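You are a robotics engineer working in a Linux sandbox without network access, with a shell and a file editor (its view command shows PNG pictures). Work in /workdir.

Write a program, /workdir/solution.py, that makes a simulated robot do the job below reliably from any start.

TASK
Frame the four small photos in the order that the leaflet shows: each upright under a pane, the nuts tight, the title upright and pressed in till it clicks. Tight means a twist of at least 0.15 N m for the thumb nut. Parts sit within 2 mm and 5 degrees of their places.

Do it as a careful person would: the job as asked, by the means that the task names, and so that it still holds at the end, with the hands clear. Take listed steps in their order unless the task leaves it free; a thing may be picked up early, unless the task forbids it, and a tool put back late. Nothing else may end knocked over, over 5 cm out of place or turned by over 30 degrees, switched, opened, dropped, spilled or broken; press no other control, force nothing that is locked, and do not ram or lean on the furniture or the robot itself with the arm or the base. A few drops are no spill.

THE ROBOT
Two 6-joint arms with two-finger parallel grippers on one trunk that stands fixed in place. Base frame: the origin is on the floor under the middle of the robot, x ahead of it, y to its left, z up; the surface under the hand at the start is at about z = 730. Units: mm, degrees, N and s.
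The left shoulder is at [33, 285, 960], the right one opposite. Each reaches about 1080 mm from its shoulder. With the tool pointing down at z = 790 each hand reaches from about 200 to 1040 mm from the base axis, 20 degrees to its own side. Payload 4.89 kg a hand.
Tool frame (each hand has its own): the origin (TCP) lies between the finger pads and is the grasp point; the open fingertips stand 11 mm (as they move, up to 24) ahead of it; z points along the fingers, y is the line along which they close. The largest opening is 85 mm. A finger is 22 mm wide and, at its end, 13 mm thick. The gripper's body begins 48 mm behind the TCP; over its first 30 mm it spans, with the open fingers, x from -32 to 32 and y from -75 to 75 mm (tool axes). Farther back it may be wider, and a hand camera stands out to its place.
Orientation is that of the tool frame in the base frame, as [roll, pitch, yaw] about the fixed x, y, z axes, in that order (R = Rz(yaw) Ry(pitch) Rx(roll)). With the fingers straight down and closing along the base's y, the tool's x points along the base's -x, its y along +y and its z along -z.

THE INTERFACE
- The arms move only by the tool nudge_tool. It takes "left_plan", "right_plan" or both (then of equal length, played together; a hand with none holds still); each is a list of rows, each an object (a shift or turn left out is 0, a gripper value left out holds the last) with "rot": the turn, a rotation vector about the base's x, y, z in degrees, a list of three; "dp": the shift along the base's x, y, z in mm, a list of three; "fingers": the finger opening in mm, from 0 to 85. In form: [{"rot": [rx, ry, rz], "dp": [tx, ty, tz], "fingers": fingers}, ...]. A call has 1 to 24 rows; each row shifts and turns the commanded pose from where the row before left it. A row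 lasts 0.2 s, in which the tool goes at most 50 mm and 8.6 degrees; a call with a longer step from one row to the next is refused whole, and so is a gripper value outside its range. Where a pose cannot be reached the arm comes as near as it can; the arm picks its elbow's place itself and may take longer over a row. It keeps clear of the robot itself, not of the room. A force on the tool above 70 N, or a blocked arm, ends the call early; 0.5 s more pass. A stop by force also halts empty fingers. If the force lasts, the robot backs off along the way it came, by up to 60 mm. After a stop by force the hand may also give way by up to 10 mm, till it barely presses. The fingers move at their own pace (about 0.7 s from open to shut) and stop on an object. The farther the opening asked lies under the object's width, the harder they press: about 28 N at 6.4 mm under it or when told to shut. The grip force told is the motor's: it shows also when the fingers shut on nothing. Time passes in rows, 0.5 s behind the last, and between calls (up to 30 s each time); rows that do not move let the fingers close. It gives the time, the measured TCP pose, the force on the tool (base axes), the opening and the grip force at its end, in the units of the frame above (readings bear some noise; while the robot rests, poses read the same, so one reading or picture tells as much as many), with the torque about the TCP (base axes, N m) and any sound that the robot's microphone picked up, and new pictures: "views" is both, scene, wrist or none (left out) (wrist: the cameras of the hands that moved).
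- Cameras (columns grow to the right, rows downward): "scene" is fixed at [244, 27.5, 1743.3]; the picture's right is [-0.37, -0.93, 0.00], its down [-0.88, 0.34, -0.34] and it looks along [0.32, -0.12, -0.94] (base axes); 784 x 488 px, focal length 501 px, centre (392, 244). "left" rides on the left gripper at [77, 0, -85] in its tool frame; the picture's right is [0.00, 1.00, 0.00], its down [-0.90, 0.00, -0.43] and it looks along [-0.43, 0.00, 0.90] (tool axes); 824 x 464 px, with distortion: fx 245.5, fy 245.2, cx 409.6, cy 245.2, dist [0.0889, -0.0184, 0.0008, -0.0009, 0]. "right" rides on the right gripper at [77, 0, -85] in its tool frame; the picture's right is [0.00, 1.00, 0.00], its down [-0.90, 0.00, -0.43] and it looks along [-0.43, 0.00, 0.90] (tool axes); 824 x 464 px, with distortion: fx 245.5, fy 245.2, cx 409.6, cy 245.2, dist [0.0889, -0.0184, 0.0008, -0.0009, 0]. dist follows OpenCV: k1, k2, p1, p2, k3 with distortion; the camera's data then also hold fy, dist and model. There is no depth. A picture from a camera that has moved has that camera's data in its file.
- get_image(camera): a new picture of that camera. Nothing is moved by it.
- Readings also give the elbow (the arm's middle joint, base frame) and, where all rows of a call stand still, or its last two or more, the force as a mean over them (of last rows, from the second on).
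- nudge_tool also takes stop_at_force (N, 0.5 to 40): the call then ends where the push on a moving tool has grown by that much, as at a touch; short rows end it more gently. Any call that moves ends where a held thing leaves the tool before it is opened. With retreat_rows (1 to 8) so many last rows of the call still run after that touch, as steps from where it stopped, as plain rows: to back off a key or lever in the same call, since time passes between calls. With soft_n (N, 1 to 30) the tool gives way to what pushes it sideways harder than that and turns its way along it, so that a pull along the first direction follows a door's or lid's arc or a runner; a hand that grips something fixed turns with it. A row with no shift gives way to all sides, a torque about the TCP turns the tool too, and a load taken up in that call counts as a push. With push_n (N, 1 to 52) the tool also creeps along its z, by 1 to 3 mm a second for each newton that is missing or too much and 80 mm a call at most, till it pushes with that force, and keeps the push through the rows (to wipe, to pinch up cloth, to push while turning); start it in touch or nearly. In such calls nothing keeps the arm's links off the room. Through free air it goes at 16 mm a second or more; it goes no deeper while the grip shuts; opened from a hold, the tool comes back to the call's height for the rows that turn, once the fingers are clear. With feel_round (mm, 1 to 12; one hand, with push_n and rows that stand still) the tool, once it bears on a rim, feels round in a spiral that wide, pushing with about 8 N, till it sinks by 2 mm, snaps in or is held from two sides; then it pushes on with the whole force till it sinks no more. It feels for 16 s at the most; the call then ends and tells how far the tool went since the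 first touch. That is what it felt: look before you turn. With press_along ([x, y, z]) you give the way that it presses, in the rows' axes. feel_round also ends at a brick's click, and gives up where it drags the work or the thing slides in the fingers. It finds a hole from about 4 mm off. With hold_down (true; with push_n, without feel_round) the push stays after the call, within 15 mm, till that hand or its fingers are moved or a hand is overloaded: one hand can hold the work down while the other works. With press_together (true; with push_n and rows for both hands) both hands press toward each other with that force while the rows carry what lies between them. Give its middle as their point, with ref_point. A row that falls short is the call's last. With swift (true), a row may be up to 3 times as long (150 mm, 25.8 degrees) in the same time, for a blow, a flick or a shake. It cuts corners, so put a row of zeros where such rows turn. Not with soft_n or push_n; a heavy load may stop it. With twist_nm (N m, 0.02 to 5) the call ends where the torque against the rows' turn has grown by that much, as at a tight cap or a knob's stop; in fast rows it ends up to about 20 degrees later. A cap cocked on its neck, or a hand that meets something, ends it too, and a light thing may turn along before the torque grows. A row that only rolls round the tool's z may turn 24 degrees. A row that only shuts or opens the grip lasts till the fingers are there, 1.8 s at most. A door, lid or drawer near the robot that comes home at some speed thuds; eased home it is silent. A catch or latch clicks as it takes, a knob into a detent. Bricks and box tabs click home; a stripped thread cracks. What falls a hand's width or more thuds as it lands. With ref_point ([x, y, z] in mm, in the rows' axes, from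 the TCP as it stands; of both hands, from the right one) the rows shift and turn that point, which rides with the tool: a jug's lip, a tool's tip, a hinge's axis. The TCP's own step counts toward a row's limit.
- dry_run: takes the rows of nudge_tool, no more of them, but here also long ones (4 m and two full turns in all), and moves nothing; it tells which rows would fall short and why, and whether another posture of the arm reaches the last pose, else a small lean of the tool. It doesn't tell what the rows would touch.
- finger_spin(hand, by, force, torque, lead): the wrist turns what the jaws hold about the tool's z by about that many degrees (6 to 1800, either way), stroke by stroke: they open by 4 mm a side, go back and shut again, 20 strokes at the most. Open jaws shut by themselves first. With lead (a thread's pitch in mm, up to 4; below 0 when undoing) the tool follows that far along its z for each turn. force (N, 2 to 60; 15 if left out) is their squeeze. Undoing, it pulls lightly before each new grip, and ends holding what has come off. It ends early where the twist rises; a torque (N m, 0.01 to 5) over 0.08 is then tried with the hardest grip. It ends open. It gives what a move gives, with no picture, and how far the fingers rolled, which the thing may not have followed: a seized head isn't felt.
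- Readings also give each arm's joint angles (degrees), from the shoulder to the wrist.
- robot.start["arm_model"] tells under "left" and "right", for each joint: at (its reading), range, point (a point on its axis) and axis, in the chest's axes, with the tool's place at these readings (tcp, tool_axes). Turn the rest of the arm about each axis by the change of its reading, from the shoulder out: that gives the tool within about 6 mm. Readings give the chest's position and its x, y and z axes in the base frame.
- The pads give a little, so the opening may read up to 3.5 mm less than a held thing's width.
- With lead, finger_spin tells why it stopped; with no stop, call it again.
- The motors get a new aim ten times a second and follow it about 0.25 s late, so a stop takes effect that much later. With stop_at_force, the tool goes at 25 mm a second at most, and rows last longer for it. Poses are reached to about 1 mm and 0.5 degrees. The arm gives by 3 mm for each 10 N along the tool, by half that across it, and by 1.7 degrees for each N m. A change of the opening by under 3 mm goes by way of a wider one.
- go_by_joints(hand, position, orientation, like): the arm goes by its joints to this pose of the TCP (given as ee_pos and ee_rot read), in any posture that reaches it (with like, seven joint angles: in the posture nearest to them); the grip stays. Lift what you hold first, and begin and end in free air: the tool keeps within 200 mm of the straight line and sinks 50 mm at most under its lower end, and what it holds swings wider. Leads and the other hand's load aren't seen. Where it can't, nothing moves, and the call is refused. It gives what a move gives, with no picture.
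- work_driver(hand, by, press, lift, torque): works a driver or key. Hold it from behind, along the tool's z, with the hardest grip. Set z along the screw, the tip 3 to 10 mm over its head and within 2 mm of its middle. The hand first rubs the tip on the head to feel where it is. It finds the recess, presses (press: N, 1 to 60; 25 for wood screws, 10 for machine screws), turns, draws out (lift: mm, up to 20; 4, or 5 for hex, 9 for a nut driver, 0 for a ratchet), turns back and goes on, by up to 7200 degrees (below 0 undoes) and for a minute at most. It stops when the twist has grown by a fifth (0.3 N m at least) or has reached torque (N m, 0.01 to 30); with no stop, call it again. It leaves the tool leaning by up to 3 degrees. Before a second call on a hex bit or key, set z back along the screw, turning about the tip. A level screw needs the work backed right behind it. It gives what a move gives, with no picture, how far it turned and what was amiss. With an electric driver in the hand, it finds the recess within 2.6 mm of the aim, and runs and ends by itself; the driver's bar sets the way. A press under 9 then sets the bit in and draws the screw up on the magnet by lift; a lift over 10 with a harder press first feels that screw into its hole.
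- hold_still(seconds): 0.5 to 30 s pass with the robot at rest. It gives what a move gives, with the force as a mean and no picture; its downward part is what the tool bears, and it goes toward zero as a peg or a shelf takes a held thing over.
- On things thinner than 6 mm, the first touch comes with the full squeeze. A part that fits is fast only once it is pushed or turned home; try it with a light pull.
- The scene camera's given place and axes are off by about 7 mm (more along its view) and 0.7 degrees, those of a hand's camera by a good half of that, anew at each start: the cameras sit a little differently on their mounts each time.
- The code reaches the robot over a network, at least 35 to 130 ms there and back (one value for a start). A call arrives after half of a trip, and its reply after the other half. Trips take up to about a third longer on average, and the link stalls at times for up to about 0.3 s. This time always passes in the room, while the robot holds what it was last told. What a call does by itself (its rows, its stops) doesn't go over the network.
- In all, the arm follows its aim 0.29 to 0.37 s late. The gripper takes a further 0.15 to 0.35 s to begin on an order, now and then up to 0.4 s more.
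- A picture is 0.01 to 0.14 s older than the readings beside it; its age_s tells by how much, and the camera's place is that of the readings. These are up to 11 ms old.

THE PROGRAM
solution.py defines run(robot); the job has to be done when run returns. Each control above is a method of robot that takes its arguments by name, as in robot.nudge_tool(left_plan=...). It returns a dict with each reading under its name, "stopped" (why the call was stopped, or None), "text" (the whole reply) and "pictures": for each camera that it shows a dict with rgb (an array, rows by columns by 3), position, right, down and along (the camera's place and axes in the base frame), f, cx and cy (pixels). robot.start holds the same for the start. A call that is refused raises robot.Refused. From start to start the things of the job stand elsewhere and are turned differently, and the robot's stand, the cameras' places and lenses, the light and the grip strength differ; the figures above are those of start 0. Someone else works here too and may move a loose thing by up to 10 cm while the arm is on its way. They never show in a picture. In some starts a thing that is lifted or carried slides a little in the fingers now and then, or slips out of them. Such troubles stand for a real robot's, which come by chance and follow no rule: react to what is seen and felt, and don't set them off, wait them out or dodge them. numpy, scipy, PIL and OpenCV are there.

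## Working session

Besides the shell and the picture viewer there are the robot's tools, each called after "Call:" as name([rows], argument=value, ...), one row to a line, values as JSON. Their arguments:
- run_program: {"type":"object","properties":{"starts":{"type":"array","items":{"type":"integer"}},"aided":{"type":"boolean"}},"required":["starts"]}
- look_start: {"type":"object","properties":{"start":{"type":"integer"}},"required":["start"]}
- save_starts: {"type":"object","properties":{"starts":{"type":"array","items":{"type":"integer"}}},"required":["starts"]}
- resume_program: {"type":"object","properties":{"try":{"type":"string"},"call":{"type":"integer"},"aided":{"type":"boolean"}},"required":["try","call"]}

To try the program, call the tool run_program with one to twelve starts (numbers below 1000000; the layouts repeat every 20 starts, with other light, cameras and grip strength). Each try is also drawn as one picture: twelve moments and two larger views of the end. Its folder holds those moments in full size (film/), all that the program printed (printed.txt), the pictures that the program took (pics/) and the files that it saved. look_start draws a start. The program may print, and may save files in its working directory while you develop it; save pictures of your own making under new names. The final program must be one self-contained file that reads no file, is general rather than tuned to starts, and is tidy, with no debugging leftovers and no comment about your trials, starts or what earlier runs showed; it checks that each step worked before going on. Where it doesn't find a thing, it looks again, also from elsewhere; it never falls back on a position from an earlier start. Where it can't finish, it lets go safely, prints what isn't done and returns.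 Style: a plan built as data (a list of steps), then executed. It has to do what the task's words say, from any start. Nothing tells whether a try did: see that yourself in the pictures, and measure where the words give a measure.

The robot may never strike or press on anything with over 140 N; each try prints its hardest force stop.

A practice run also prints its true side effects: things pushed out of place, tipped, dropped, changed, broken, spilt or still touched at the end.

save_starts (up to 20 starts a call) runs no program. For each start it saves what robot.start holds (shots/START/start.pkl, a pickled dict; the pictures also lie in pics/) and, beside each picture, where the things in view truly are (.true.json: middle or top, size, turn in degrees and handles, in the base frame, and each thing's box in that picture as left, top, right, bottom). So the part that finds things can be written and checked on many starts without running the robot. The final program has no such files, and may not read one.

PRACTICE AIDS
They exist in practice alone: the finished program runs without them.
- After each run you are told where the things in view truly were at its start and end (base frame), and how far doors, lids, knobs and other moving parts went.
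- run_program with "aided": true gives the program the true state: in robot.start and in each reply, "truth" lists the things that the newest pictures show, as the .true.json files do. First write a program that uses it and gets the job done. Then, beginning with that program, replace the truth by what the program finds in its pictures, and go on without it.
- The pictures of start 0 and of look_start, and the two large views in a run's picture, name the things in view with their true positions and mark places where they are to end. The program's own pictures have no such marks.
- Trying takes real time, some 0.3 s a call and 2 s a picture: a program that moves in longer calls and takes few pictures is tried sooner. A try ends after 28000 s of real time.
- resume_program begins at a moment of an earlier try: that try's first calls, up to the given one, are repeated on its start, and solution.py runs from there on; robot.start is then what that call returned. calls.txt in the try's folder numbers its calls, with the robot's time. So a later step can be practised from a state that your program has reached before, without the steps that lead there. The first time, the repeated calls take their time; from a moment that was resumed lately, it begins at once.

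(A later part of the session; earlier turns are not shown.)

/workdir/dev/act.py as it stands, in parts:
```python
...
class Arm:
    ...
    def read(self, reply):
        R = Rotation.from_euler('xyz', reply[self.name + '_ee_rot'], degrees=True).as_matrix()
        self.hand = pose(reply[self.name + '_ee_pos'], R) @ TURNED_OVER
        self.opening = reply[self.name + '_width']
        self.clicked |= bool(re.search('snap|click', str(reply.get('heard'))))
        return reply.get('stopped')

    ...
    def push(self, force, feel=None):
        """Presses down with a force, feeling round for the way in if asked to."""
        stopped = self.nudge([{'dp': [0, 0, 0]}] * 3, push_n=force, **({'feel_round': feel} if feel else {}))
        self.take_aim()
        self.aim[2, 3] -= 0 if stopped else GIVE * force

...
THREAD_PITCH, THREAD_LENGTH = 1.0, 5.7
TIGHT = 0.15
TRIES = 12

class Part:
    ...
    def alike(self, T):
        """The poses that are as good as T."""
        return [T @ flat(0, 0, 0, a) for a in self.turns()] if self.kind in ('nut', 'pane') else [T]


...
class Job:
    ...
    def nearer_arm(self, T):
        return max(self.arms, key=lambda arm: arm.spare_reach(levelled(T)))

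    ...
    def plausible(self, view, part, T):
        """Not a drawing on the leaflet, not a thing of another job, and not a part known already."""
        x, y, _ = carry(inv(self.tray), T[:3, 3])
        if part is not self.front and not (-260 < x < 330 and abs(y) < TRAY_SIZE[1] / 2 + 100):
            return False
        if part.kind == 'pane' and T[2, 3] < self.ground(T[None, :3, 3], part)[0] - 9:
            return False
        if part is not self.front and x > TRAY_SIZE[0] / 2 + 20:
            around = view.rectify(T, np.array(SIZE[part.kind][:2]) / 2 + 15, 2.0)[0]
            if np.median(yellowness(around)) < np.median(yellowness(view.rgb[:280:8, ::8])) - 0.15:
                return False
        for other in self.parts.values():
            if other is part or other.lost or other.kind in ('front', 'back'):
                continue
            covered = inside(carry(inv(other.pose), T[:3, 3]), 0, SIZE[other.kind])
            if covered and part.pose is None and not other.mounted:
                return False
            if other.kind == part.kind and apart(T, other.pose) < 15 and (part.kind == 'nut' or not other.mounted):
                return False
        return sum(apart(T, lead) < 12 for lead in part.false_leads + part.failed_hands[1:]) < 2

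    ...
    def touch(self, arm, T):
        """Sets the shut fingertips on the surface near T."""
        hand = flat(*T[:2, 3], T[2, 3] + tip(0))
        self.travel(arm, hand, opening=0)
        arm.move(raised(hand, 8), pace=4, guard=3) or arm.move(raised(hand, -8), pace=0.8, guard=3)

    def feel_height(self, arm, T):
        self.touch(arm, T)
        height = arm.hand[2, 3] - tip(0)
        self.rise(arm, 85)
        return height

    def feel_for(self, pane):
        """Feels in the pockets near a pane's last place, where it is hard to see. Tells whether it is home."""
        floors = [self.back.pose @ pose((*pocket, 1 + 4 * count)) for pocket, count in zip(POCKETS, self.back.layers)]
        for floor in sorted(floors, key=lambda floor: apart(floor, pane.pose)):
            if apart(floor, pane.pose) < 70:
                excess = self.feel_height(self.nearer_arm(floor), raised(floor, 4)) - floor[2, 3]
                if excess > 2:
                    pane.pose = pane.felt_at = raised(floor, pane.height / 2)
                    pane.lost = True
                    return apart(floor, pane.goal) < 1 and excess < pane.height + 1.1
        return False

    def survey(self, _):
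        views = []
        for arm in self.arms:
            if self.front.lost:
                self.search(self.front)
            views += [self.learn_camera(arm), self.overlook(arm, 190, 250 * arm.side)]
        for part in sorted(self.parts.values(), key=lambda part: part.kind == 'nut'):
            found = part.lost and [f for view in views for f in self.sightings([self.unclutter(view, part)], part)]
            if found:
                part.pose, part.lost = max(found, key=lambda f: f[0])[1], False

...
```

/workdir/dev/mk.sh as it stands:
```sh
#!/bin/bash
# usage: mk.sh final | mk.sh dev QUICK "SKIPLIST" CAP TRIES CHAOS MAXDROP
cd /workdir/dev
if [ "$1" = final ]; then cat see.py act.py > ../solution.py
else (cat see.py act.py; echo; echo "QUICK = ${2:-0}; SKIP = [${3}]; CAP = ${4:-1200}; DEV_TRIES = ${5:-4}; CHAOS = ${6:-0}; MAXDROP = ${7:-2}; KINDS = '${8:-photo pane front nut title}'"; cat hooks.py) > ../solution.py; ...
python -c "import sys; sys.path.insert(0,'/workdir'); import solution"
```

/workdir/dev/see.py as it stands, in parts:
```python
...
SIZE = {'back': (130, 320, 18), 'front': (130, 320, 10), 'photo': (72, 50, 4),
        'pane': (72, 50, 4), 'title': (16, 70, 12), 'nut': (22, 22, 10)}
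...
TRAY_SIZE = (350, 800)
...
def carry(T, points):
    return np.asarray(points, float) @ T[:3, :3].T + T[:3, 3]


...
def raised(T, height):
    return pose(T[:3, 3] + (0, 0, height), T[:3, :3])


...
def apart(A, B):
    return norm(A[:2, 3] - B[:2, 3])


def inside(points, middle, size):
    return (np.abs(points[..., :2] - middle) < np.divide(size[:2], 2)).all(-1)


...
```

Call:
run_program(starts=[230,224,227,233], aided=true)

```text
start 230: the program ran to its end; ended at 946 s after 593 calls; force stops 0; side effects: none; picture: runs/027_start230/film.png
truly, at the start (base frame, mm): pocketed back board middle [749.0, -41.0, 757.0], turned -90.0 degrees; small poppy photo middle [670.0, 294.0, 751.0], turned -86.0 degrees; acrylic pane middle [555.0, -375.0, 751.0], turned -93.0 degrees; small beach photo middle [559.0, 200.0, 751.0], turned -89.0 degrees; acrylic pane middle [556.0, -280.0, 751.0], turned -91.0 degrees; small autumn photo middle [669.0, 199.0, 751.0], turned -92.0 degrees; acrylic pane middle [665.0, -376.0, 751.0], turned -89.0 degrees; small snow photo middle [560.0, 295.0, 751.0], turned -95.0 degrees; acrylic pane middle [666.0, -281.0, 751.0], turned -87.0 degrees; four-window front middle [572.0, -40.0, 754.0], turned -90.0 degrees; thumb nut middle [852.0, 178.0, 740.0], turned -172.0 degrees; thumb nut middle [663.0, 358.0, 744.0], turned -161.0 degrees; thumb nut middle [748.0, 251.0, 744.0], turned 175.0 degrees; thumb nut middle [744.0, 205.0, 744.0], turned -54.0 degrees; title plate middle [826.0, -265.0, 745.0], turned -21.0 degrees; round foot middle [770.0, -495.0, 739.0], turned -90.0 degrees
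truly, at the end (base frame, mm): pocketed back board middle [750.0, -41.0, 757.0], turned -91.0 degrees; small poppy photo middle [760.0, 66.0, 751.0], turned -91.0 degrees; acrylic pane middle [758.0, -6.0, 755.0], turned -91.0 degrees; small beach photo middle [758.0, -6.0, 751.0], turned -91.0 degrees; acrylic pane middle [757.0, -78.0, 755.0], turned -91.0 degrees; small autumn photo middle [756.0, -78.0, 751.0], turned -91.0 degrees; acrylic pane middle [754.0, -149.0, 755.0], turned -91.0 degrees; small snow photo middle [755.0, -149.0, 751.0], turned -92.0 degrees; acrylic pane middle [760.0, 66.0, 755.0], turned -92.0 degrees; four-window front middle [572.0, -40.0, 754.0], turned -90.0 degrees; thumb nut middle [852.0, 178.0, 740.0], turned -171.0 degrees; thumb nut middle [663.0, 358.0, 744.0], turned -161.0 degrees; thumb nut middle [748.0, 251.0, 744.0], turned 175.0 degrees; thumb nut middle [744.0, 205.0, 744.0], turned -54.0 degrees; title plate middle [826.0, -265.0, 745.0], turned -21.0 degrees; round foot middle [770.0, -495.0, 739.0], turned -90.0 degrees
168 summer photo: stopped in row 9 (left hand): the held thing left the tool
475 pane 2: the pane 2 is not in the fingers
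518 pane 2: the pane 2 is not in the fingers
614 pane 3: the fingers met something beside the pane 3
628 pane 3: the fingers met something beside the pane 3
642 pane 3: the fingers met something beside the pane 3
656 pane 3: the fingers met something beside the pane 3
669 pane 3: the fingers met something beside the pane 3
686 pane 3: the fingers met something beside the pane 3
823 pane 3: the pane 3 is not in the fingers
946 end; drops 8 feels 1 cpu 165 pics 165

start 224: the program ran to its end; ended at 1185 s after 640 calls; force stops 0; side effects: none; picture: runs/027_start224/film.png
truly, at the start (base frame, mm): pocketed back board middle [707.0, 0.0, 757.0], turned -90.0 degrees; small poppy photo middle [625.0, 335.0, 751.0], turned -86.0 degrees; acrylic pane middle [515.0, -335.0, 751.0], turned -93.0 degrees; small beach photo middle [515.0, 240.0, 751.0], turned -89.0 degrees; acrylic pane middle [515.0, -240.0, 751.0], turned -91.0 degrees; small autumn photo middle [625.0, 240.0, 751.0], turned -92.0 degrees; acrylic pane middle [625.0, -335.0, 751.0], turned -89.0 degrees; small snow photo middle [515.0, 335.0, 751.0], turned -95.0 degrees; acrylic pane middle [625.0, -240.0, 751.0], turned -87.0 degrees; four-window front middle [530.0, 0.0, 754.0], turned -90.0 degrees; thumb nut middle [877.0, 281.0, 735.0], turned 91.0 degrees; thumb nut middle [724.0, 405.0, 741.0], turned -8.0 degrees; thumb nut middle [801.0, 408.0, 740.0], turned -56.0 degrees; thumb nut middle [768.0, 206.0, 744.0], turned -178.0 degrees; title plate middle [774.0, -338.0, 745.0], turned -99.0 degrees; seasons frame parts board middle [625.0, 0.0, 739.0], turned -90.0 degrees
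truly, at the end (base frame, mm): pocketed back board middle [707.0, -1.0, 757.0], turned -90.0 degrees; small poppy photo middle [715.0, 106.0, 751.0], turned -90.0 degrees; acrylic pane middle [715.0, 34.0, 755.0], turned -90.0 degrees; small beach photo middle [715.0, 34.0, 751.0], turned -91.0 degrees; acrylic pane middle [713.0, -109.0, 755.0], turned -90.0 degrees; small autumn photo middle [714.0, -37.0, 751.0], turned -90.0 degrees; acrylic pane middle [714.0, -37.0, 755.0], turned -90.0 degrees; small snow photo middle [714.0, -109.0, 751.0], turned -90.0 degrees; acrylic pane middle [715.0, 106.0, 755.0], turned -90.0 degrees; four-window front middle [530.0, 0.0, 754.0], turned -90.0 degrees; thumb nut middle [877.0, 281.0, 735.0], turned 91.0 degrees; thumb nut middle [724.0, 405.0, 741.0], turned -7.0 degrees; thumb nut middle [801.0, 409.0, 739.0], turned -56.0 degrees; thumb nut middle [768.0, 206.0, 744.0], turned -178.0 degrees; title plate middle [774.0, -338.0, 745.0], turned -99.0 degrees; round foot middle [720.0, -495.0, 739.0], turned -90.0 degrees
590 drew out pane 3 [707.9 -77.1 756.7] y88.9 t13.0
590 pane 3: the pane 3 was hemmed in and had to be slid aside
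713 pane 3: the pane 3 could not be taken up
829 drew out pane 3 [706.7  27.7 756.5] y86.8 t11.2
829 pane 3: the pane 3 was hemmed in and had to be slid aside
918 pane 3: the pane 3 is not in the fingers
1021 drew out pane 3 [708.   4. 748.] y91.9 t46.0
1021 pane 3: the pane 3 was hemmed in and had to be slid aside
1185 end; drops 8 feels 2 cpu 794 pics 162

start 227: the program ran to its end; ended at 754 s after 446 calls; force stops 0; side effects: none; picture: runs/027_start227/film.png
truly, at the start (base frame, mm): pocketed back board middle [794.0, 136.0, 757.0], turned 92.0 degrees; small poppy photo middle [675.0, 435.0, 751.0], turned -86.0 degrees; acrylic pane middle [565.0, -235.0, 751.0], turned -93.0 degrees; small beach photo middle [565.0, 340.0, 751.0], turned -89.0 degrees; acrylic pane middle [565.0, -140.0, 751.0], turned -91.0 degrees; small autumn photo middle [675.0, 340.0, 751.0], turned -92.0 degrees; acrylic pane middle [675.0, -235.0, 751.0], turned -89.0 degrees; small snow photo middle [565.0, 435.0, 751.0], turned -95.0 degrees; acrylic pane middle [675.0, -140.0, 751.0], turned -87.0 degrees; four-window front middle [580.0, 100.0, 754.0], turned -90.0 degrees; thumb nut middle [835.0, 386.0, 744.0], turned -45.0 degrees; thumb nut middle [744.0, 343.0, 744.0], turned -73.0 degrees; thumb nut middle [802.0, 325.0, 744.0], turned 177.0 degrees; thumb nut middle [849.0, 509.0, 739.0], turned 6.0 degrees; title plate middle [816.0, -125.0, 745.0], turned -48.0 degrees; round foot middle [770.0, -395.0, 739.0], turned -90.0 degrees
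truly, at the end (base frame, mm): pocketed back board middle [794.0, 137.0, 757.0], turned 92.0 degrees; small poppy photo middle [791.0, 29.0, 751.0], turned 92.0 degrees; acrylic pane middle [791.0, 29.0, 755.0], turned -88.0 degrees; small beach photo middle [788.0, 100.0, 751.0], turned 92.0 degrees; acrylic pane middle [786.0, 172.0, 755.0], turned -88.0 degrees; small autumn photo middle [785.0, 173.0, 751.0], turned 92.0 degrees; acrylic pane middle [782.0, 244.0, 755.0], turned -88.0 degrees; small snow photo middle [783.0, 244.0, 751.0], turned 93.0 degrees; acrylic pane middle [788.0, 100.0, 755.0], turned -88.0 degrees; four-window front middle [580.0, 100.0, 754.0], turned -90.0 degrees; thumb nut middle [835.0, 386.0, 744.0], turned -45.0 degrees; thumb nut middle [744.0, 343.0, 744.0], turned -73.0 degrees; thumb nut middle [802.0, 325.0, 744.0], turned 177.0 degrees; thumb nut middle [849.0, 510.0, 739.0], turned 6.0 degrees; title plate middle [816.0, -125.0, 745.0], turned -48.0 degrees; ball bead middle [770.0, -565.0, 744.0], turned -90.0 degrees
498 pane 1: the pane 1 could not be taken up
754 end; drops 8 feels 1 cpu 124 pics 117

start 233: the program ran to its end; ended at 945 s after 523 calls; force stops 0; side effects: none; picture: runs/027_start233/film.png
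truly, at the start (base frame, mm): pocketed back board middle [700.0, -19.0, 757.0], turned -89.0 degrees; small poppy photo middle [610.0, 313.0, 751.0], turned -85.0 degrees; acrylic pane middle [516.0, -359.0, 751.0], turned -92.0 degrees; small beach photo middle [502.0, 216.0, 751.0], turned -88.0 degrees; acrylic pane middle [514.0, -264.0, 751.0], turned -90.0 degrees; small autumn photo middle [612.0, 218.0, 751.0], turned -91.0 degrees; acrylic pane middle [626.0, -356.0, 751.0], turned -88.0 degrees; small snow photo middle [500.0, 311.0, 751.0], turned -94.0 degrees; acrylic pane middle [624.0, -261.0, 751.0], turned -86.0 degrees; four-window front middle [523.0, -24.0, 754.0], turned -89.0 degrees; thumb nut middle [794.0, 136.0, 741.0], turned 113.0 degrees; thumb nut middle [750.0, 275.0, 744.0], turned -82.0 degrees; thumb nut middle [651.0, 372.0, 744.0], turned 9.0 degrees; thumb nut middle [534.0, 372.0, 744.0], turned 120.0 degrees; title plate middle [772.0, -270.0, 745.0], turned 142.0 degrees; seasons frame parts board middle [618.0, -21.0, 739.0], turned -89.0 degrees
truly, at the end (base frame, mm): pocketed back board middle [701.0, -18.0, 757.0], turned -88.0 degrees; small poppy photo middle [703.0, 89.0, 751.0], turned -87.0 degrees; acrylic pane middle [706.0, 18.0, 755.0], turned -87.0 degrees; small beach photo middle [706.0, 18.0, 751.0], turned -87.0 degrees; acrylic pane middle [712.0, -126.0, 755.0], turned -87.0 degrees; small autumn photo middle [709.0, -54.0, 751.0], turned -88.0 degrees; acrylic pane middle [709.0, -54.0, 755.0], turned 92.0 degrees; small snow photo middle [713.0, -126.0, 751.0], turned -87.0 degrees; acrylic pane middle [703.0, 89.0, 755.0], turned -88.0 degrees; four-window front middle [523.0, -24.0, 754.0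], turned -89.0 degrees; thumb nut middle [794.0, 136.0, 741.0], turned 115.0 degrees; thumb nut middle [750.0, 275.0, 744.0], turned -82.0 degrees; thumb nut middle [651.0, 373.0, 744.0], turned 9.0 degrees; thumb nut middle [534.0, 372.0, 744.0], turned 120.0 degrees; title plate middle [772.0, -270.0, 745.0], turned 142.0 degrees; round foot middle [720.0, -495.0, 739.0], turned -90.0 degrees
749 drew out pane 3 [696.2 -78.8 752.4] y91.7 t10.5
749 pane 3: the pane 3 was hemmed in and had to be slid aside
810 drew out pane 3 [708.8 -31.9 756.2] y0.6 t6.4
810 pane 3: the pane 3 was hemmed in and had to be slid aside
945 end; drops 8 feels 1 cpu 344 pics 125
```

```bash
cd /workdir/runs; for r in 027_start230:430:860 027_start224:480:1080 027_start233:640:860 027_start227:370:520; do IFS=: read d a b <<<$r; echo == $d; grep -v '      \. ' $d/notes.txt | awk -v a=$a -v b=$b '$1>=a && $1<=b' | grep -E "STEP|PRINT|felt|search|fit grounded pane|  inspect pane|took|seat" | grep -v "fit check" | cut -c1-150 | head -42; done
```

```text
== 027_start230
 433.9   felt 758.9 at [756.8  -5.2 756.8] y-0.5 t0.0
 437.0   search pane 2 [734.4 -17.  754.1] y89.5 t28.4 err [-26.6 -12.   -2.9] yaw 89.5 truetilt 4
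 449.7   inspect pane 2 right False [734.4 -17.  754.1] y89.5 t28.4
 457.1   search pane 2 [762.4  -6.  753.3] y0.8 t8.1 err [ 1.4 -1.  -3.7] yaw 0.8 truetilt 4
 465.8     fit grounded pane [760.2  -5.6 758.8] y0.4 t0.0 moved [0.2 0.2 0. ] agree 0.78 sight 0.43 err [-0.8 -0.6  1.8] yaw 0.4 truetilt 4
 465.8   inspect pane 2 right True [760.2  -5.6 758.8] y0.4 t0.0
 474.9 PRINT pane 2: the pane 2 is not in the fingers
 490.0   felt 759.0 at [756.6  -8.3 756.8] y-0.5 t0.0
 492.9   search pane 2 [760.9  -9.  754.1] y-1.1 t9.2 err [ 0.9 -0.  -2.9] yaw 0.9 truetilt 4
 503.7     fit grounded pane [759.5  -9.5 758.8] y-0.8 t0.0 moved [-0.7 -0.   0. ] agree 0.8 sight 0.41 err [-0.5 -0.5  1.8] yaw 1.2 truetilt 4
 503.7   inspect pane 2 right True [759.5  -9.5 758.8] y-0.8 t0.0
 511.4   took pane 2 right held [  0.4   0.  -19.4] y0.0 t0.1 direct True cost 100.04
 515.3   seat True [ -0.7   0.  -19.4] y0.0 t0.1
 518.2 PRINT pane 2: the pane 2 is not in the fingers
 534.8   felt 756.3 at [757.7 -12.7 756.8] y-0.9 t0.0
 534.8 STEP pane 3
 539.4     fit grounded pane [ 555.6 -279.9  750.8] y-1.2 t0.0 moved [0.  0.1 0. ] agree 0.93 sight 1.0 err [-0.4  0.1 -0.2] yaw -0.2 truetilt 0
 539.4   inspect pane 3 right True [ 555.6 -279.9  750.8] y-1.2 t0.0
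 552.4   took pane 3 right held [ -0.2   0.  -18.6] y0.0 t0.5 direct True cost 18.42
 557.5   seat True [ -0.2   0.  -18.6] y0.0 t0.5
 560.1 PRINT pane 3: TEST DROP
 575.0   felt 758.7 at [756.6 -85.  756.8] y-0.9 t0.0
 578.1   search pane 3 [ 922.  -113.2  752. ] y84.4 t19.1 err [165.  -30.2  -5. ] yaw 83.4 truetilt 5
 585.9   inspect pane 3 right False [ 922.  -113.2  752. ] y84.4 t19.1
 590.9   search pane 3 [ 953.3 -119.2  750.4] y89.4 t6.2 err [196.3 -36.2  -6.6] yaw 88.4 truetilt 5
 598.0   inspect pane 3 right False [ 953.3 -119.2  750.4] y89.4 t6.2
 603.2   search pane 3 [ 958.6 -121.3  751.2] y89.5 t6.1 err [201.6 -38.3  -5.8] yaw 88.5 truetilt 5
 609.1   inspect pane 3 right True [ 967.5 -122.1  740.3] y87.7 t13.9
 613.7 PRINT pane 3: the fingers met something beside the pane 3
 623.2   inspect pane 3 right True [ 972.1 -122.5  740.9] y88.9 t14.7
 628.3 PRINT pane 3: the fingers met something beside the pane 3
 638.0   inspect pane 3 right True [ 975.7 -123.3  741.4] y89.1 t15.5
 642.3 PRINT pane 3: the fingers met something beside the pane 3
 651.8   inspect pane 3 right True [ 982.1 -123.7  740.8] y87.9 t21.4
 656.2 PRINT pane 3: the fingers met something beside the pane 3
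 664.6   inspect pane 3 right True [ 988.2 -123.7  741.7] y89.4 t21.8
 669.2 PRINT pane 3: the fingers met something beside the pane 3
 678.6   inspect pane 3 right True [ 986.6 -123.7  745.5] y90.9 t18.3
 686.3 PRINT pane 3: the fingers met something beside the pane 3
 697.7   inspect pane 3 right False [ 986.6 -123.7  745.5] y90.9 t18.3
 712.3   search pane 3 [777.7 -26.2 749.6] y85.0 t48.3 err [ 19.7 -13.2  -5.4] yaw 86.0 truetilt 0
 723.2   inspect pane 3 right False [777.7 -26.2 749.6] y85.0 t48.3
== 027_start224
 482.1 PRINT pane 3: TEST DROP
 497.4   felt 760.7 at [713.9 -36.  756.8] y0.0 t0.0
 500.4   search pane 3 [709.1 -38.7 756.5] y-0.3 t3.6 err [ 0.1 -0.7 -2.5] yaw -0.3 truetilt 0
 509.0   inspect pane 3 right False [709.1 -38.7 756.5] y-0.3 t3.6
 512.4   search pane 3 [709.3 -38.5 755.5] y0.3 t4.7 err [ 0.3 -0.5 -3.5] yaw 0.3 truetilt 0
 521.8   inspect pane 3 right False [709.3 -38.5 755.5] y0.3 t4.7
 525.0   search pane 3 [698.7 -45.6 750.6] y90.5 t0.6 err [-10.3  -7.6  -8.4] yaw 90.5 truetilt 0
 531.8   inspect pane 3 right False [698.7 -45.6 750.6] y90.5 t0.6
 535.2   search pane 3 [ 697.9 -100.7  750.1] y89.6 t13.5 err [-11.1 -62.7  -8.9] yaw 89.6 truetilt 0
 545.7   inspect pane 3 right True [695.9 -97.9 756.7] y88.9 t13.0
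 590.4 PRINT drew out pane 3 [707.9 -77.1 756.7] y88.9 t13.0
 590.4 PRINT pane 3: the pane 3 was hemmed in and had to be slid aside
 620.0   felt 752.1 at [ 714.2 -107.9  756.8] y0.0 t0.0
 629.5   felt 758.8 at [714.1 -35.9 756.8] y0.0 t0.0
 632.4   search pane 3 [698.2 -95.1 749.3] y86.8 t10.9 err [-11.8 -59.1  -7.7] yaw 85.8 truetilt 4
 642.1   inspect pane 3 right False [698.2 -95.1 749.3] y86.8 t10.9
 645.5   search pane 3 [719.1  45.  754.9] y87.7 t16.2 err [ 5.1  9.  -0.1] yaw 87.7 truetilt 0
 663.6   inspect pane 3 left False [719.1  45.  754.9] y87.7 t16.2
 666.9   search pane 3 [698.9  98.5 748.6] y89.1 t13.0 err [-15.1  -9.5  -6.4] yaw 89.1 truetilt 0
 679.9   inspect pane 3 left False [698.9  98.5 748.6] y89.1 t13.0
 683.0   search pane 3 [721.2  28.  751.7] y87.8 t1.2 err [ 7.2 -8.  -3.3] yaw 87.8 truetilt 0
 689.2   inspect pane 3 left False [721.2  28.  751.7] y87.8 t1.2
 692.4   search pane 3 [693.2  24.6 747.9] y86.1 t28.6 err [-20.8 -11.4  -7.1] yaw 86.1 truetilt 0
 700.5   inspect pane 3 left False [693.2  24.6 747.9] y86.1 t28.6
 703.9   search pane 3 [719.6  29.8 753.7] y90.8 t12.3 err [ 5.6 -6.2 -1.3] yaw 90.8 truetilt 0
 712.8   inspect pane 3 left False [719.6  29.8 753.7] y90.8 t12.3
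 712.8 PRINT pane 3: the pane 3 could not be taken up
 728.0   felt 756.2 at [714.2  36.  760.8] y0.1 t0.0
 745.8   felt 759.3 at [714.3 -36.  756.8] y0.1 t0.0
 748.7   search pane 3 [699.4 -51.1 750.7] y90.9 t0.2 err [-10.6 -15.1  -6.3] yaw 89.9 truetilt 4
 754.6   inspect pane 3 right False [699.4 -51.1 750.7] y90.9 t0.2
 757.9   search pane 3 [699.5 -27.5 751.4] y91.1 t2.8 err [-10.5   8.5  -5.6] yaw 90.1 truetilt 4
 765.1   inspect pane 3 right False [699.5 -27.5 751.4] y91.1 t2.8
 768.2   search pane 3 [718.6  45.6 756.7] y87.7 t19.3 err [4.6 9.6 1.7] yaw 87.7 truetilt 0
 776.9   inspect pane 3 right True [718.7  48.5 756.5] y86.8 t11.2
 829.3 PRINT drew out pane 3 [706.7  27.7 756.5] y86.8 t11.2
 829.3 PRINT pane 3: the pane 3 was hemmed in and had to be slid aside
 843.6   felt 756.3 at [714.3  36.1 760.8] y0.1 t0.0
 860.6   felt 759.1 at [714.4 -35.9 756.8] y0.1 t0.0
 863.7   search pane 3 [694.3 -22.1 750. ] y93.0 t33.0 err [-15.7  13.9  -7. ] yaw 92.0 truetilt 4
 875.2   inspect pane 3 right False [694.3 -22.1 750. ] y93.0 t33.0
 878.6   search pane 3 [718.4  44.4 757. ] y87.8 t13.4 err [4.4 8.4 2. ] yaw 87.8 truetilt 0
== 027_start233
 647.7   felt 756.1 at [706.7  17.9 756.7] y2.5 t0.0
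 647.7 STEP pane 3
 657.7     fit grounded pane [ 626.9 -356.4  750.7] y2.3 t0.0 moved [-0.   0.1  0. ] agree 0.91 sight 1.0 err [ 0.9 -0.4 -0.3] yaw 0.3 truetilt 0
 657.7   inspect pane 3 right True [ 626.9 -356.4  750.7] y2.3 t0.0
 666.4   took pane 3 right held [  0.1   0.  -18.3] y0.0 t0.0 direct True cost 19.51
 671.8   seat True [  0.1   0.  -18.3] y0.0 t0.0
 674.5 PRINT pane 3: TEST DROP
 690.4   felt 758.8 at [709.7 -54.3 756.7] y2.6 t0.0
 693.5   search pane 3 [ 695.4 -110.5  755.3] y90.1 t13.3 err [-13.6 -58.5  -1.7] yaw 89.1 truetilt 5
 703.7   inspect pane 3 right True [ 696.2 -112.8  752.4] y91.7 t10.5
 749.3 PRINT drew out pane 3 [696.2 -78.8 752.4] y91.7 t10.5
 749.3 PRINT pane 3: the pane 3 was hemmed in and had to be slid aside
 762.5   felt 758.8 at [709.6 -54.1 756.7] y2.5 t0.0
 765.5   search pane 3 [709.3 -48.4 757.6] y1.3 t9.1 err [ 0.3 -0.4  0.6] yaw 0.3 truetilt 6
 775.5   inspect pane 3 right True [708.8 -47.9 756.2] y0.6 t6.4
 809.6 PRINT drew out pane 3 [708.8 -31.9 756.2] y0.6 t6.4
 809.6 PRINT pane 3: the pane 3 was hemmed in and had to be slid aside
 822.9   felt 758.1 at [709.6 -54.  756.7] y2.5 t0.0
 826.0   search pane 3 [709.  -37.2 755.8] y0.8 t7.4 err [-0.  -0.2 -2.2] yaw -0.2 truetilt 7
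 834.8   inspect pane 3 right True [709.2 -36.8 757.4] y1.4 t7.2
 850.0   took pane 3 right held [-12.3   0.  -16.1] y-90.0 t7.4 direct False cost 146.58
== 027_start227
 377.3   took pane 1 right held [  0.5   0.  -18.2] y0.0 t0.1 direct True cost 18.77
 383.0   seat True [  0.5   0.  -18.2] y0.0 t0.1
 385.9 PRINT pane 1: TEST DROP
 409.3   felt 759.1 at [791.2  28.3 756.7] y-177.7 t0.0
 412.6   search pane 1 [788.9  93.  751.3] y89.5 t21.8 err [-0.1 65.  -5.7] yaw 87.5 truetilt 4
 425.5   inspect pane 1 left False [788.9  93.  751.3] y89.5 t21.8
 428.9   search pane 1 [813.6 113.2 748.4] y94.8 t15.8 err [24.6 85.2 -8.6] yaw 92.8 truetilt 4
 437.2   inspect pane 1 left False [813.6 113.2 748.4] y94.8 t15.8
 440.8   search pane 1 [813.1 115.9 748. ] y93.8 t18.6 err [24.1 87.9 -9. ] yaw 91.8 truetilt 4
 448.9   inspect pane 1 left False [813.1 115.9 748. ] y93.8 t18.6
 453.2   search pane 1 [828.1 145.7 750. ] y82.0 t20.1 err [ 39.1 117.7  -7. ] yaw 80.0 truetilt 4
 461.0   inspect pane 1 left False [828.1 145.7 750. ] y82.0 t20.1
 465.5   search pane 1 [789.2  89.4 747.5] y88.4 t27.8 err [ 0.2 61.4 -9.5] yaw 86.4 truetilt 4
 477.9   inspect pane 1 left False [789.2  89.4 747.5] y88.4 t27.8
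 481.5   search pane 1 [1004.1  -42.2  748.9] y164.9 t18.4 err [215.1 -70.2  -8.1] yaw 162.9 truetilt 4
 498.2   inspect pane 1 right False [1004.1  -42.2  748.9] y164.9 t18.4
 498.2 PRINT pane 1: the pane 1 could not be taken up
```

```bash
cd /workdir/dev; python - <<'E'
s=open('act.py').read()
def rep(a,b,n=1):
    global s
    assert s.count(a)==n,(a,s.count(a))
    s=s.replace(a,b)
i=s.index("    def feel_for(self, pane):"); j=s.index("    def survey(self, _):")
s=s[:i]+'''    def feel_top(self, part, T):
        """How far what is felt at T stands above the top of a part that would lie there."""
        top = raised(T, part.height / 2)
        return self.feel_height(self.nearer_arm(T), top) - top[2, 3]

    def feel_for(self, pane):
        """Feels in the pockets near a pane's last place, where it is hard to see, and eases it in if it is cocked.
        Tells whether it lies in an empty pocket; any will do, as the panes are alike."""
        owners = [part for part in self.parts.values() if part.kind == 'pane' and apart(part.goal, pane.pose) < 70]
        for owner in sorted(owners, key=lambda owner: apart(owner.goal, pane.pose)):
            rest = raised(owner.goal, pane.height * owner.mounted)
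            excess = self.feel_top(pane, rest)
            if FLUSH < excess < 6 and not owner.mounted:
                arm = self.nearer_arm(rest)
                self.touch(arm, raised(rest, pane.height / 2 + excess))
                arm.push(8, feel=8)
                excess, self.back.stale = self.feel_top(pane, rest), True
            if excess > -2:
                pane.pose = pane.felt_at = rest
                pane.lost = True
                if excess < FLUSH and not owner.mounted:
                    pane.place, owner.place = owner.place, pane.place
                return excess < FLUSH and not owner.mounted
        return False

'''+s[j:]
rep('''TIGHT = 0.15
''','''FLUSH = 1.1
TIGHT = 0.15
''')
rep('''        if part is not self.front and not (-260 < x < 330 and abs(y) < TRAY_SIZE[1] / 2 + 100):
            return False
''','''        farthest = 240 if part.kind in ('photo', 'pane') else 330
        if part is not self.front and not (-260 < x < farthest and abs(y) < TRAY_SIZE[1] / 2 + 100):
            return False
        if part.felt_at is not None and not inside(carry(inv(T), part.felt_at[:3, 3]), 0, np.add(SIZE[part.kind], 20)):
            return False
''')
open('act.py','w').write(s)
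E
grep -n "felt_at" act.py; ./mk.sh dev 1 "'front','nut 1','nut 2','nut 3','nut 4','title'" 2500 12 -1 2 "pane"
```

```text
181:        self.base = self.place = self.own_pose = self.felt_at = None
392:        if part.felt_at is not None and not inside(carry(inv(T), part.felt_at[:3, 3]), 0, np.add(SIZE[part.kind], 20)):
424:                if found or part.felt_at is not None:
425:                    part.pose = max(found, key=lambda f: f[0])[1] if found else part.felt_at
433:        if part.pose is part.felt_at:
546:                pane.pose = pane.felt_at = rest
696:        hand, part.felt_at = grasp.hand, None
```

```bash
cd /workdir/dev; python - <<'E'
s=open('act.py').read()
def rep(a,b,n=1):
    global s
    assert s.count(a)==n,(a,s.count(a))
    s=s.replace(a,b)
rep('''        owners = [part for part in self.parts.values() if part.kind == 'pane' and apart(part.goal, pane.pose) < 70]
''','''        pane.felt_at = None
        owners = [part for part in self.parts.values() if part.kind == 'pane' and apart(part.goal, pane.pose) < 70]
''')
rep('''        if part.felt_at is not None and not inside(carry(inv(T), part.felt_at[:3, 3]), 0, np.add(SIZE[part.kind], 20)):
''','''        if part.felt_at is not None and not inside((inv(T) @ part.felt_at)[:3, 3], 0, np.add(SIZE[part.kind], 20)):
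''')
open('act.py','w').write(s)
E
./mk.sh dev 1 "'front','nut 1','nut 2','nut 3','nut 4','title'" 2500 12 -1 2 "pane"
```

```text
(no output)
```

Call:
run_program(starts=[230,224,227,233], aided=true)

```text
start 230: the program ran to its end; ended at 507 s after 276 calls; force stops 0; side effects: none; picture: runs/028_start230/film.png
truly, at the start (base frame, mm): pocketed back board middle [749.0, -41.0, 757.0], turned -90.0 degrees; small poppy photo middle [670.0, 294.0, 751.0], turned -86.0 degrees; acrylic pane middle [555.0, -375.0, 751.0], turned -93.0 degrees; small beach photo middle [559.0, 200.0, 751.0], turned -89.0 degrees; acrylic pane middle [556.0, -280.0, 751.0], turned -91.0 degrees; small autumn photo middle [669.0, 199.0, 751.0], turned -92.0 degrees; acrylic pane middle [665.0, -376.0, 751.0], turned -89.0 degrees; small snow photo middle [560.0, 295.0, 751.0], turned -95.0 degrees; acrylic pane middle [666.0, -281.0, 751.0], turned -87.0 degrees; four-window front middle [572.0, -40.0, 754.0], turned -90.0 degrees; thumb nut middle [852.0, 178.0, 740.0], turned -172.0 degrees; thumb nut middle [663.0, 358.0, 744.0], turned -161.0 degrees; thumb nut middle [748.0, 251.0, 744.0], turned 175.0 degrees; thumb nut middle [744.0, 205.0, 744.0], turned -54.0 degrees; title plate middle [826.0, -265.0, 745.0], turned -21.0 degrees; round foot middle [770.0, -495.0, 739.0], turned -90.0 degrees
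truly, at the end (base frame, mm): pocketed back board middle [753.0, -45.0, 757.0], turned -92.0 degrees; small poppy photo middle [764.0, 63.0, 751.0], turned -92.0 degrees; acrylic pane middle [764.0, 62.0, 755.0], turned -92.0 degrees; small beach photo middle [761.0, -9.0, 751.0], turned -92.0 degrees; acrylic pane middle [756.0, -153.0, 755.0], turned -92.0 degrees; small autumn photo middle [759.0, -81.0, 751.0], turned -92.0 degrees; acrylic pane middle [762.0, -9.0, 755.0], turned -92.0 degrees; small snow photo middle [756.0, -153.0, 751.0], turned -92.0 degrees; acrylic pane middle [759.0, -81.0, 755.0], turned -92.0 degrees; four-window front middle [572.0, -40.0, 754.0], turned -90.0 degrees; thumb nut middle [852.0, 178.0, 740.0], turned -171.0 degrees; thumb nut middle [663.0, 358.0, 744.0], turned -161.0 degrees; thumb nut middle [748.0, 251.0, 744.0], turned 175.0 degrees; thumb nut middle [744.0, 205.0, 744.0], turned -54.0 degrees; title plate middle [826.0, -265.0, 745.0], turned -21.0 degrees; round foot middle [770.0, -495.0, 739.0], turned -90.0 degrees
507 end; drops 4 feels 5 cpu 56 pics 56

start 224: the program ran to its end; ended at 868 s after 426 calls; force stops 0; side effects: none; picture: runs/028_start224/film.png
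truly, at the start (base frame, mm): pocketed back board middle [707.0, 0.0, 757.0], turned -90.0 degrees; small poppy photo middle [625.0, 335.0, 751.0], turned -86.0 degrees; acrylic pane middle [515.0, -335.0, 751.0], turned -93.0 degrees; small beach photo middle [515.0, 240.0, 751.0], turned -89.0 degrees; acrylic pane middle [515.0, -240.0, 751.0], turned -91.0 degrees; small autumn photo middle [625.0, 240.0, 751.0], turned -92.0 degrees; acrylic pane middle [625.0, -335.0, 751.0], turned -89.0 degrees; small snow photo middle [515.0, 335.0, 751.0], turned -95.0 degrees; acrylic pane middle [625.0, -240.0, 751.0], turned -87.0 degrees; four-window front middle [530.0, 0.0, 754.0], turned -90.0 degrees; thumb nut middle [877.0, 281.0, 735.0], turned 91.0 degrees; thumb nut middle [724.0, 405.0, 741.0], turned -8.0 degrees; thumb nut middle [801.0, 408.0, 740.0], turned -56.0 degrees; thumb nut middle [768.0, 206.0, 744.0], turned -178.0 degrees; title plate middle [774.0, -338.0, 745.0], turned -99.0 degrees; seasons frame parts board middle [625.0, 0.0, 739.0], turned -90.0 degrees
truly, at the end (base frame, mm): pocketed back board middle [719.0, 2.0, 757.0], turned -88.0 degrees; small poppy photo middle [721.0, 110.0, 751.0], turned -88.0 degrees; acrylic pane middle [724.0, 38.0, 755.0], turned -88.0 degrees; small beach photo middle [724.0, 38.0, 751.0], turned -88.0 degrees; acrylic pane middle [730.0, -105.0, 755.0], turned -88.0 degrees; small autumn photo middle [727.0, -34.0, 751.0], turned -88.0 degrees; acrylic pane middle [727.0, -34.0, 755.0], turned -88.0 degrees; small snow photo middle [730.0, -105.0, 751.0], turned -88.0 degrees; acrylic pane middle [722.0, 110.0, 755.0], turned -88.0 degrees; four-window front middle [530.0, 0.0, 754.0], turned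 -90.0 degrees; thumb nut middle [877.0, 281.0, 735.0], turned 91.0 degrees; thumb nut middle [724.0, 405.0, 741.0], turned -8.0 degrees; thumb nut middle [801.0, 409.0, 739.0], turned -57.0 degrees; thumb nut middle [768.0, 206.0, 744.0], turned -178.0 degrees; title plate middle [774.0, -338.0, 745.0], turned -99.0 degrees; round foot middle [720.0, -495.0, 739.0], turned -90.0 degrees
591 pane 4: the pane 4 is not in the fingers
688 pane 4: the fingertips do not get down to the pane 4
868 end; drops 5 feels 7 cpu 189 pics 81

start 227: the program ran to its end; ended at 505 s after 262 calls; force stops 0; side effects: none; picture: runs/028_start227/film.png
truly, at the start (base frame, mm): pocketed back board middle [794.0, 136.0, 757.0], turned 92.0 degrees; small poppy photo middle [675.0, 435.0, 751.0], turned -86.0 degrees; acrylic pane middle [565.0, -235.0, 751.0], turned -93.0 degrees; small beach photo middle [565.0, 340.0, 751.0], turned -89.0 degrees; acrylic pane middle [565.0, -140.0, 751.0], turned -91.0 degrees; small autumn photo middle [675.0, 340.0, 751.0], turned -92.0 degrees; acrylic pane middle [675.0, -235.0, 751.0], turned -89.0 degrees; small snow photo middle [565.0, 435.0, 751.0], turned -95.0 degrees; acrylic pane middle [675.0, -140.0, 751.0], turned -87.0 degrees; four-window front middle [580.0, 100.0, 754.0], turned -90.0 degrees; thumb nut middle [835.0, 386.0, 744.0], turned -45.0 degrees; thumb nut middle [744.0, 343.0, 744.0], turned -73.0 degrees; thumb nut middle [802.0, 325.0, 744.0], turned 177.0 degrees; thumb nut middle [849.0, 509.0, 739.0], turned 6.0 degrees; title plate middle [816.0, -125.0, 745.0], turned -48.0 degrees; round foot middle [770.0, -395.0, 739.0], turned -90.0 degrees
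truly, at the end (base frame, mm): pocketed back board middle [798.0, 136.0, 757.0], turned 92.0 degrees; small poppy photo middle [796.0, 28.0, 751.0], turned 92.0 degrees; acrylic pane middle [796.0, 28.0, 755.0], turned -88.0 degrees; small beach photo middle [793.0, 100.0, 751.0], turned 92.0 degrees; acrylic pane middle [790.0, 171.0, 755.0], turned -88.0 degrees; small autumn photo middle [790.0, 171.0, 751.0], turned 93.0 degrees; acrylic pane middle [787.0, 243.0, 755.0], turned -88.0 degrees; small snow photo middle [787.0, 243.0, 751.0], turned 92.0 degrees; acrylic pane middle [793.0, 100.0, 755.0], turned -88.0 degrees; four-window front middle [580.0, 100.0, 754.0], turned -90.0 degrees; thumb nut middle [835.0, 386.0, 744.0], turned -45.0 degrees; thumb nut middle [744.0, 343.0, 744.0], turned -73.0 degrees; thumb nut middle [802.0, 325.0, 744.0], turned 177.0 degrees; thumb nut middle [849.0, 510.0, 739.0], turned 6.0 degrees; title plate middle [816.0, -125.0, 745.0], turned -48.0 degrees; ball bead middle [770.0, -565.0, 744.0], turned -90.0 degrees
505 end; drops 4 feels 4 cpu 60 pics 58

start 233: the program ran to its end; ended at 475 s after 257 calls; force stops 0; side effects: none; picture: runs/028_start233/film.png
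truly, at the start (base frame, mm): pocketed back board middle [700.0, -19.0, 757.0], turned -89.0 degrees; small poppy photo middle [610.0, 313.0, 751.0], turned -85.0 degrees; acrylic pane middle [516.0, -359.0, 751.0], turned -92.0 degrees; small beach photo middle [502.0, 216.0, 751.0], turned -88.0 degrees; acrylic pane middle [514.0, -264.0, 751.0], turned -90.0 degrees; small autumn photo middle [612.0, 218.0, 751.0], turned -91.0 degrees; acrylic pane middle [626.0, -356.0, 751.0], turned -88.0 degrees; small snow photo middle [500.0, 311.0, 751.0], turned -94.0 degrees; acrylic pane middle [624.0, -261.0, 751.0], turned -86.0 degrees; four-window front middle [523.0, -24.0, 754.0], turned -89.0 degrees; thumb nut middle [794.0, 136.0, 741.0], turned 113.0 degrees; thumb nut middle [750.0, 275.0, 744.0], turned -82.0 degrees; thumb nut middle [651.0, 372.0, 744.0], turned 9.0 degrees; thumb nut middle [534.0, 372.0, 744.0], turned 120.0 degrees; title plate middle [772.0, -270.0, 745.0], turned 142.0 degrees; seasons frame parts board middle [618.0, -21.0, 739.0], turned -89.0 degrees
truly, at the end (base frame, mm): pocketed back board middle [702.0, -23.0, 757.0], turned -89.0 degrees; small poppy photo middle [707.0, 85.0, 751.0], turned -89.0 degrees; acrylic pane middle [707.0, 85.0, 755.0], turned -89.0 degrees; small beach photo middle [708.0, 13.0, 751.0], turned -89.0 degrees; acrylic pane middle [710.0, -59.0, 755.0], turned -89.0 degrees; small autumn photo middle [710.0, -59.0, 751.0], turned -89.0 degrees; acrylic pane middle [709.0, 14.0, 755.0], turned -89.0 degrees; small snow photo middle [712.0, -130.0, 751.0], turned -89.0 degrees; acrylic pane middle [711.0, -130.0, 755.0], turned -89.0 degrees; four-window front middle [523.0, -24.0, 754.0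], turned -89.0 degrees; thumb nut middle [794.0, 136.0, 741.0], turned 115.0 degrees; thumb nut middle [750.0, 275.0, 744.0], turned -82.0 degrees; thumb nut middle [651.0, 372.0, 744.0], turned 9.0 degrees; thumb nut middle [534.0, 372.0, 744.0], turned 120.0 degrees; title plate middle [772.0, -270.0, 745.0], turned 142.0 degrees; round foot middle [720.0, -495.0, 739.0], turned -90.0 degrees
475 end; drops 4 feels 5 cpu 56 pics 54
```

```bash
cd /workdir/runs; d=028_start224; awk '$1>=455 && $1<=870' $d/notes.txt | grep -E "STEP|PRINT|felt|search|fit grounded|fit inspect pane|  inspect pane|took|seat|feel_round" | grep -v "fit check" | cut -c1-290 | head -50; grep -h "feel_round': 8" 028_*/notes.txt | sed 's/.*w 0.0//' | cut -c1-200 | sed 's/[0-9.]\+/N/g' | sort | uniq -c
```

```text
 457.4   seat True [ -0.1   0.  -18.1] y0.0 t0.0
 460.5 PRINT pane 3: TEST DROP
 465.5     fit grounded back [710.8  -1.5 747.6] y-0.8 t0.0 moved [-0.1 -0.1 -0. ] agree 0.84 sight 0.98 err [-0.2 -0.5  0.1] yaw 0.2 truetilt 0
 476.5   felt 756.2 at [717.3 -37.6 756.6] y-0.8 t0.0
 476.5 STEP pane 4
 481.0     fit inspect pane [ 514.8 -240.1  751. ] y-0.5 t1.2 moved [-0.1 -0.3 -3.5] agree 0.93 sight 0.99 err [-0.2 -0.1  0. ] yaw 0.5 truetilt 0
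 481.0     fit inspect pane [ 514.8 -240.1  751. ] y-0.5 t1.2 moved [-0.1 -0.3  4.5] agree 0.93 sight 0.99 err [-0.2 -0.1  0. ] yaw 0.5 truetilt 0
 481.0     fit inspect pane [ 514.8 -240.1  751. ] y-0.5 t1.2 moved [ -0.1  -0.3 -11.5] agree 0.93 sight 0.99 err [-0.2 -0.1  0. ] yaw 0.5 truetilt 0
 481.0     fit grounded pane [ 515.  -239.9  750.6] y-0.7 t0.0 moved [0.2 0.2 0. ] agree 0.9 sight 0.99 err [ 0.   0.1 -0.4] yaw 0.3 truetilt 0
 481.0   inspect pane 4 right True [ 515.  -239.9  750.6] y-0.7 t0.0
 489.7   took pane 4 right held [  1.2   0.  -18.7] y0.0 t0.1 direct True cost 18.35
 494.7   seat True [  1.2   0.  -18.7] y0.0 t0.1
 497.4 PRINT pane 4: TEST DROP
 502.3     fit grounded back [710.7  -1.5 747.6] y-0.8 t0.0 moved [-0.1 -0.2 -0. ] agree 0.74 sight 0.98 err [-0.3 -0.5  0.1] yaw 0.2 truetilt 0
 513.2   felt 758.8 at [ 716.2 -109.6  756.6] y-0.8 t0.0
 537.3       . 277 r nudge_ 3 [0 0 0] [] {'push_n': 8, 'feel_round': 8} -> [ 712.4 -108.   782.5] [-179.9    0.2  179.8] F [-1.3 -4.9  9.1] w 0.0   
 547.7   felt 759.0 at [ 716.2 -109.6  756.6] y-0.8 t0.0
 550.6     fit grounded back [712.1  -1.1 747.6] y-0.3 t0.0 moved [-0.1 -0.2 -0. ] agree 0.72 sight 0.98 err [ 0.1 -0.1  0.1] yaw -0.3 truetilt 0
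 554.5   search pane 4 [ 737.3 -118.5  754.4] y87.4 t7.4 err [ 12.3 -10.5  -2.6] yaw 87.4 truetilt 4
 565.9     fit inspect pane [ 735.9 -116.1  757.5] y85.2 t7.0 moved [-1.4  2.3  3. ] agree 0.62 sight 0.66 err [10.9 -8.1  0.5] yaw 85.2 truetilt 4
 565.9     fit inspect pane [ 735.4 -121.4  757.8] y82.7 t10.9 moved [-1.9 -3.  11.4] agree 0.53 sight 0.69 err [ 10.4 -13.4   0.8] yaw 82.7 truetilt 4
 565.9     fit inspect pane [ 736.  -118.4  757.1] y88.3 t3.2 moved [-1.3  0.1 -5.3] agree 0.56 sight 0.71 err [ 11.  -10.4   0.1] yaw 88.3 truetilt 4
 565.9   inspect pane 4 right True [ 735.9 -116.1  757.5] y85.2 t7.0
 591.0 PRINT pane 4: the pane 4 is not in the fingers
 598.8     fit grounded back [712.1  -1.1 747.6] y-0.3 t0.0 moved [-0.1 -0.2 -0. ] agree 0.75 sight 0.98 err [ 0.1 -0.1  0.1] yaw -0.3 truetilt 0
 609.2   felt 758.9 at [ 718.6 -109.1  756.6] y-0.3 t0.0
 633.6       . 323 r nudge_ 3 [0 0 0] [] {'push_n': 8, 'feel_round': 8} -> [ 721.4 -114.3  782.7] [ 179.7    0.3 -179.7] F [4.  1.  8.5] w 0.0   
 644.0   felt 758.7 at [ 718.6 -109.1  756.6] y-0.3 t0.0
 646.9     fit grounded back [714.6  -0.6 747.6] y0.7 t0.0 moved [-0.2 -0.3 -0. ] agree 0.75 sight 0.98 err [-0.4 -0.6  0.1] yaw -0.3 truetilt 0
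 650.7   search pane 4 [ 718.6 -109.1  754.6] y-0.3 t0.0 err [-13.4  -0.1  -2.4] yaw -0.3 truetilt 4
 650.7   inspect pane 4 right True [ 718.6 -109.1  754.6] y-0.3 t0.0
 687.5 PRINT pane 4: the fingertips do not get down to the pane 4
 691.8     fit grounded back [714.6  -0.8 747.6] y0.6 t0.0 moved [-0.2 -0.3 -0. ] agree 0.69 sight 0.98 err [-0.4 -0.8  0.1] yaw -0.4 truetilt 0
 701.9   felt 759.0 at [ 722.8 -108.7  756.6] y0.6 t0.0
 726.2       . 354 r nudge_ 3 [0 0 0] [] {'push_n': 8, 'feel_round': 8} -> [ 726.6 -105.5  782.7] [179.9  -0.5 178.7] F [-4.2  3.3  8.1] w 0.0   
 736.7   felt 758.3 at [ 722.8 -108.7  756.6] y0.6 t0.0
 739.6     fit grounded back [718.1   1.1 747.6] y2.1 t0.0 moved [-0.2 -0.4 -0. ] agree 0.68 sight 0.98 err [ 0.1 -0.9  0.1] yaw 0.1 truetilt 0
 743.5   search pane 4 [ 741.1 -105.5  753.6] y2.3 t13.1 err [ 0.1  0.5 -3.4] yaw 0.3 truetilt 4
 753.0     fit inspect pane [ 740.6 -105.5  757.1] y1.6 t5.5 moved [-0.6  0.   3.5] agree 0.75 sight 0.44 err [-0.4  0.5  0.1] yaw -0.4 truetilt 4
 753.0     fit inspect pane [ 740.6 -105.5  757. ] y1.6 t5.6 moved [-0.6  0.  11.5] agree 0.75 sight 0.44 err [-0.4  0.5  0. ] yaw -0.4 truetilt 4
 753.0     fit inspect pane [ 740.5 -105.5  757.1] y1.6 t5.5 moved [-0.6  0.  -4.4] agree 0.75 sight 0.44 err [-0.5  0.5  0.1] yaw -0.4 truetilt 4
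 753.0   inspect pane 4 right True [ 740.5 -105.5  757.1] y1.6 t5.5
 764.4   took pane 4 right held [ 11.1   0.  -17.1] y0.0 t5.4 direct False cost 159.61
 780.2     fit inspect pane [537.  -72.7 761. ] y0.6 t0.7 moved [0.6 0.1 0.4] agree 0.94 sight 0.87 err [-0.   0.3  0. ] yaw 0.6 truetilt 0
 780.2     fit inspect pane [537.  -72.7 761. ] y0.6 t0.7 moved [0.6 0.1 8.4] agree 0.94 sight 0.87 err [-0.   0.3  0. ] yaw 0.6 truetilt 0
 780.2     fit inspect pane [537.  -72.7 761. ] y0.6 t0.7 moved [ 0.6  0.1 -7.6] agree 0.94 sight 0.87 err [-0.   0.3  0. ] yaw 0.6 truetilt 0
 780.2     fit grounded pane [537.2 -72.6 760.6] y0.6 t0.0 moved [0.2 0.1 0. ] agree 0.93 sight 0.87 err [ 0.2  0.4 -0.4] yaw 0.6 truetilt 0
 780.2   inspect pane 4 right True [537.2 -72.6 760.6] y0.6 t0.0
 788.9   took pane 4 right held [  0.2   0.  -18.5] y0.0 t0.2 direct True cost 18.51
 793.6   seat True [  0.2   0.  -18.5] y0.0 t0.2
      6    
      1  N       N N l nudge_ N [N N N] [] {'push_n': N, 'feel_round': N} -> [N   N N] [ N    N -N] F [N N N] w N   
      1  N       N N r nudge_ N [N N N] [] {'push_n': N, 'feel_round': N} -> [N -N N] [-N   -N  N] F [-N  N   N] w N   
      1  N       N N r nudge_ N [N N N] [] {'push_n': N, 'feel_round': N} -> [N -N N] [N   N N ] F [N N N ] w N   
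```

```bash
cd /workdir/dev; cp act.py act_v7.py; ./mk.sh dev 1 "" 4000 12 0.45 1 "photo pane front nut"
```

```text
(no output)
```

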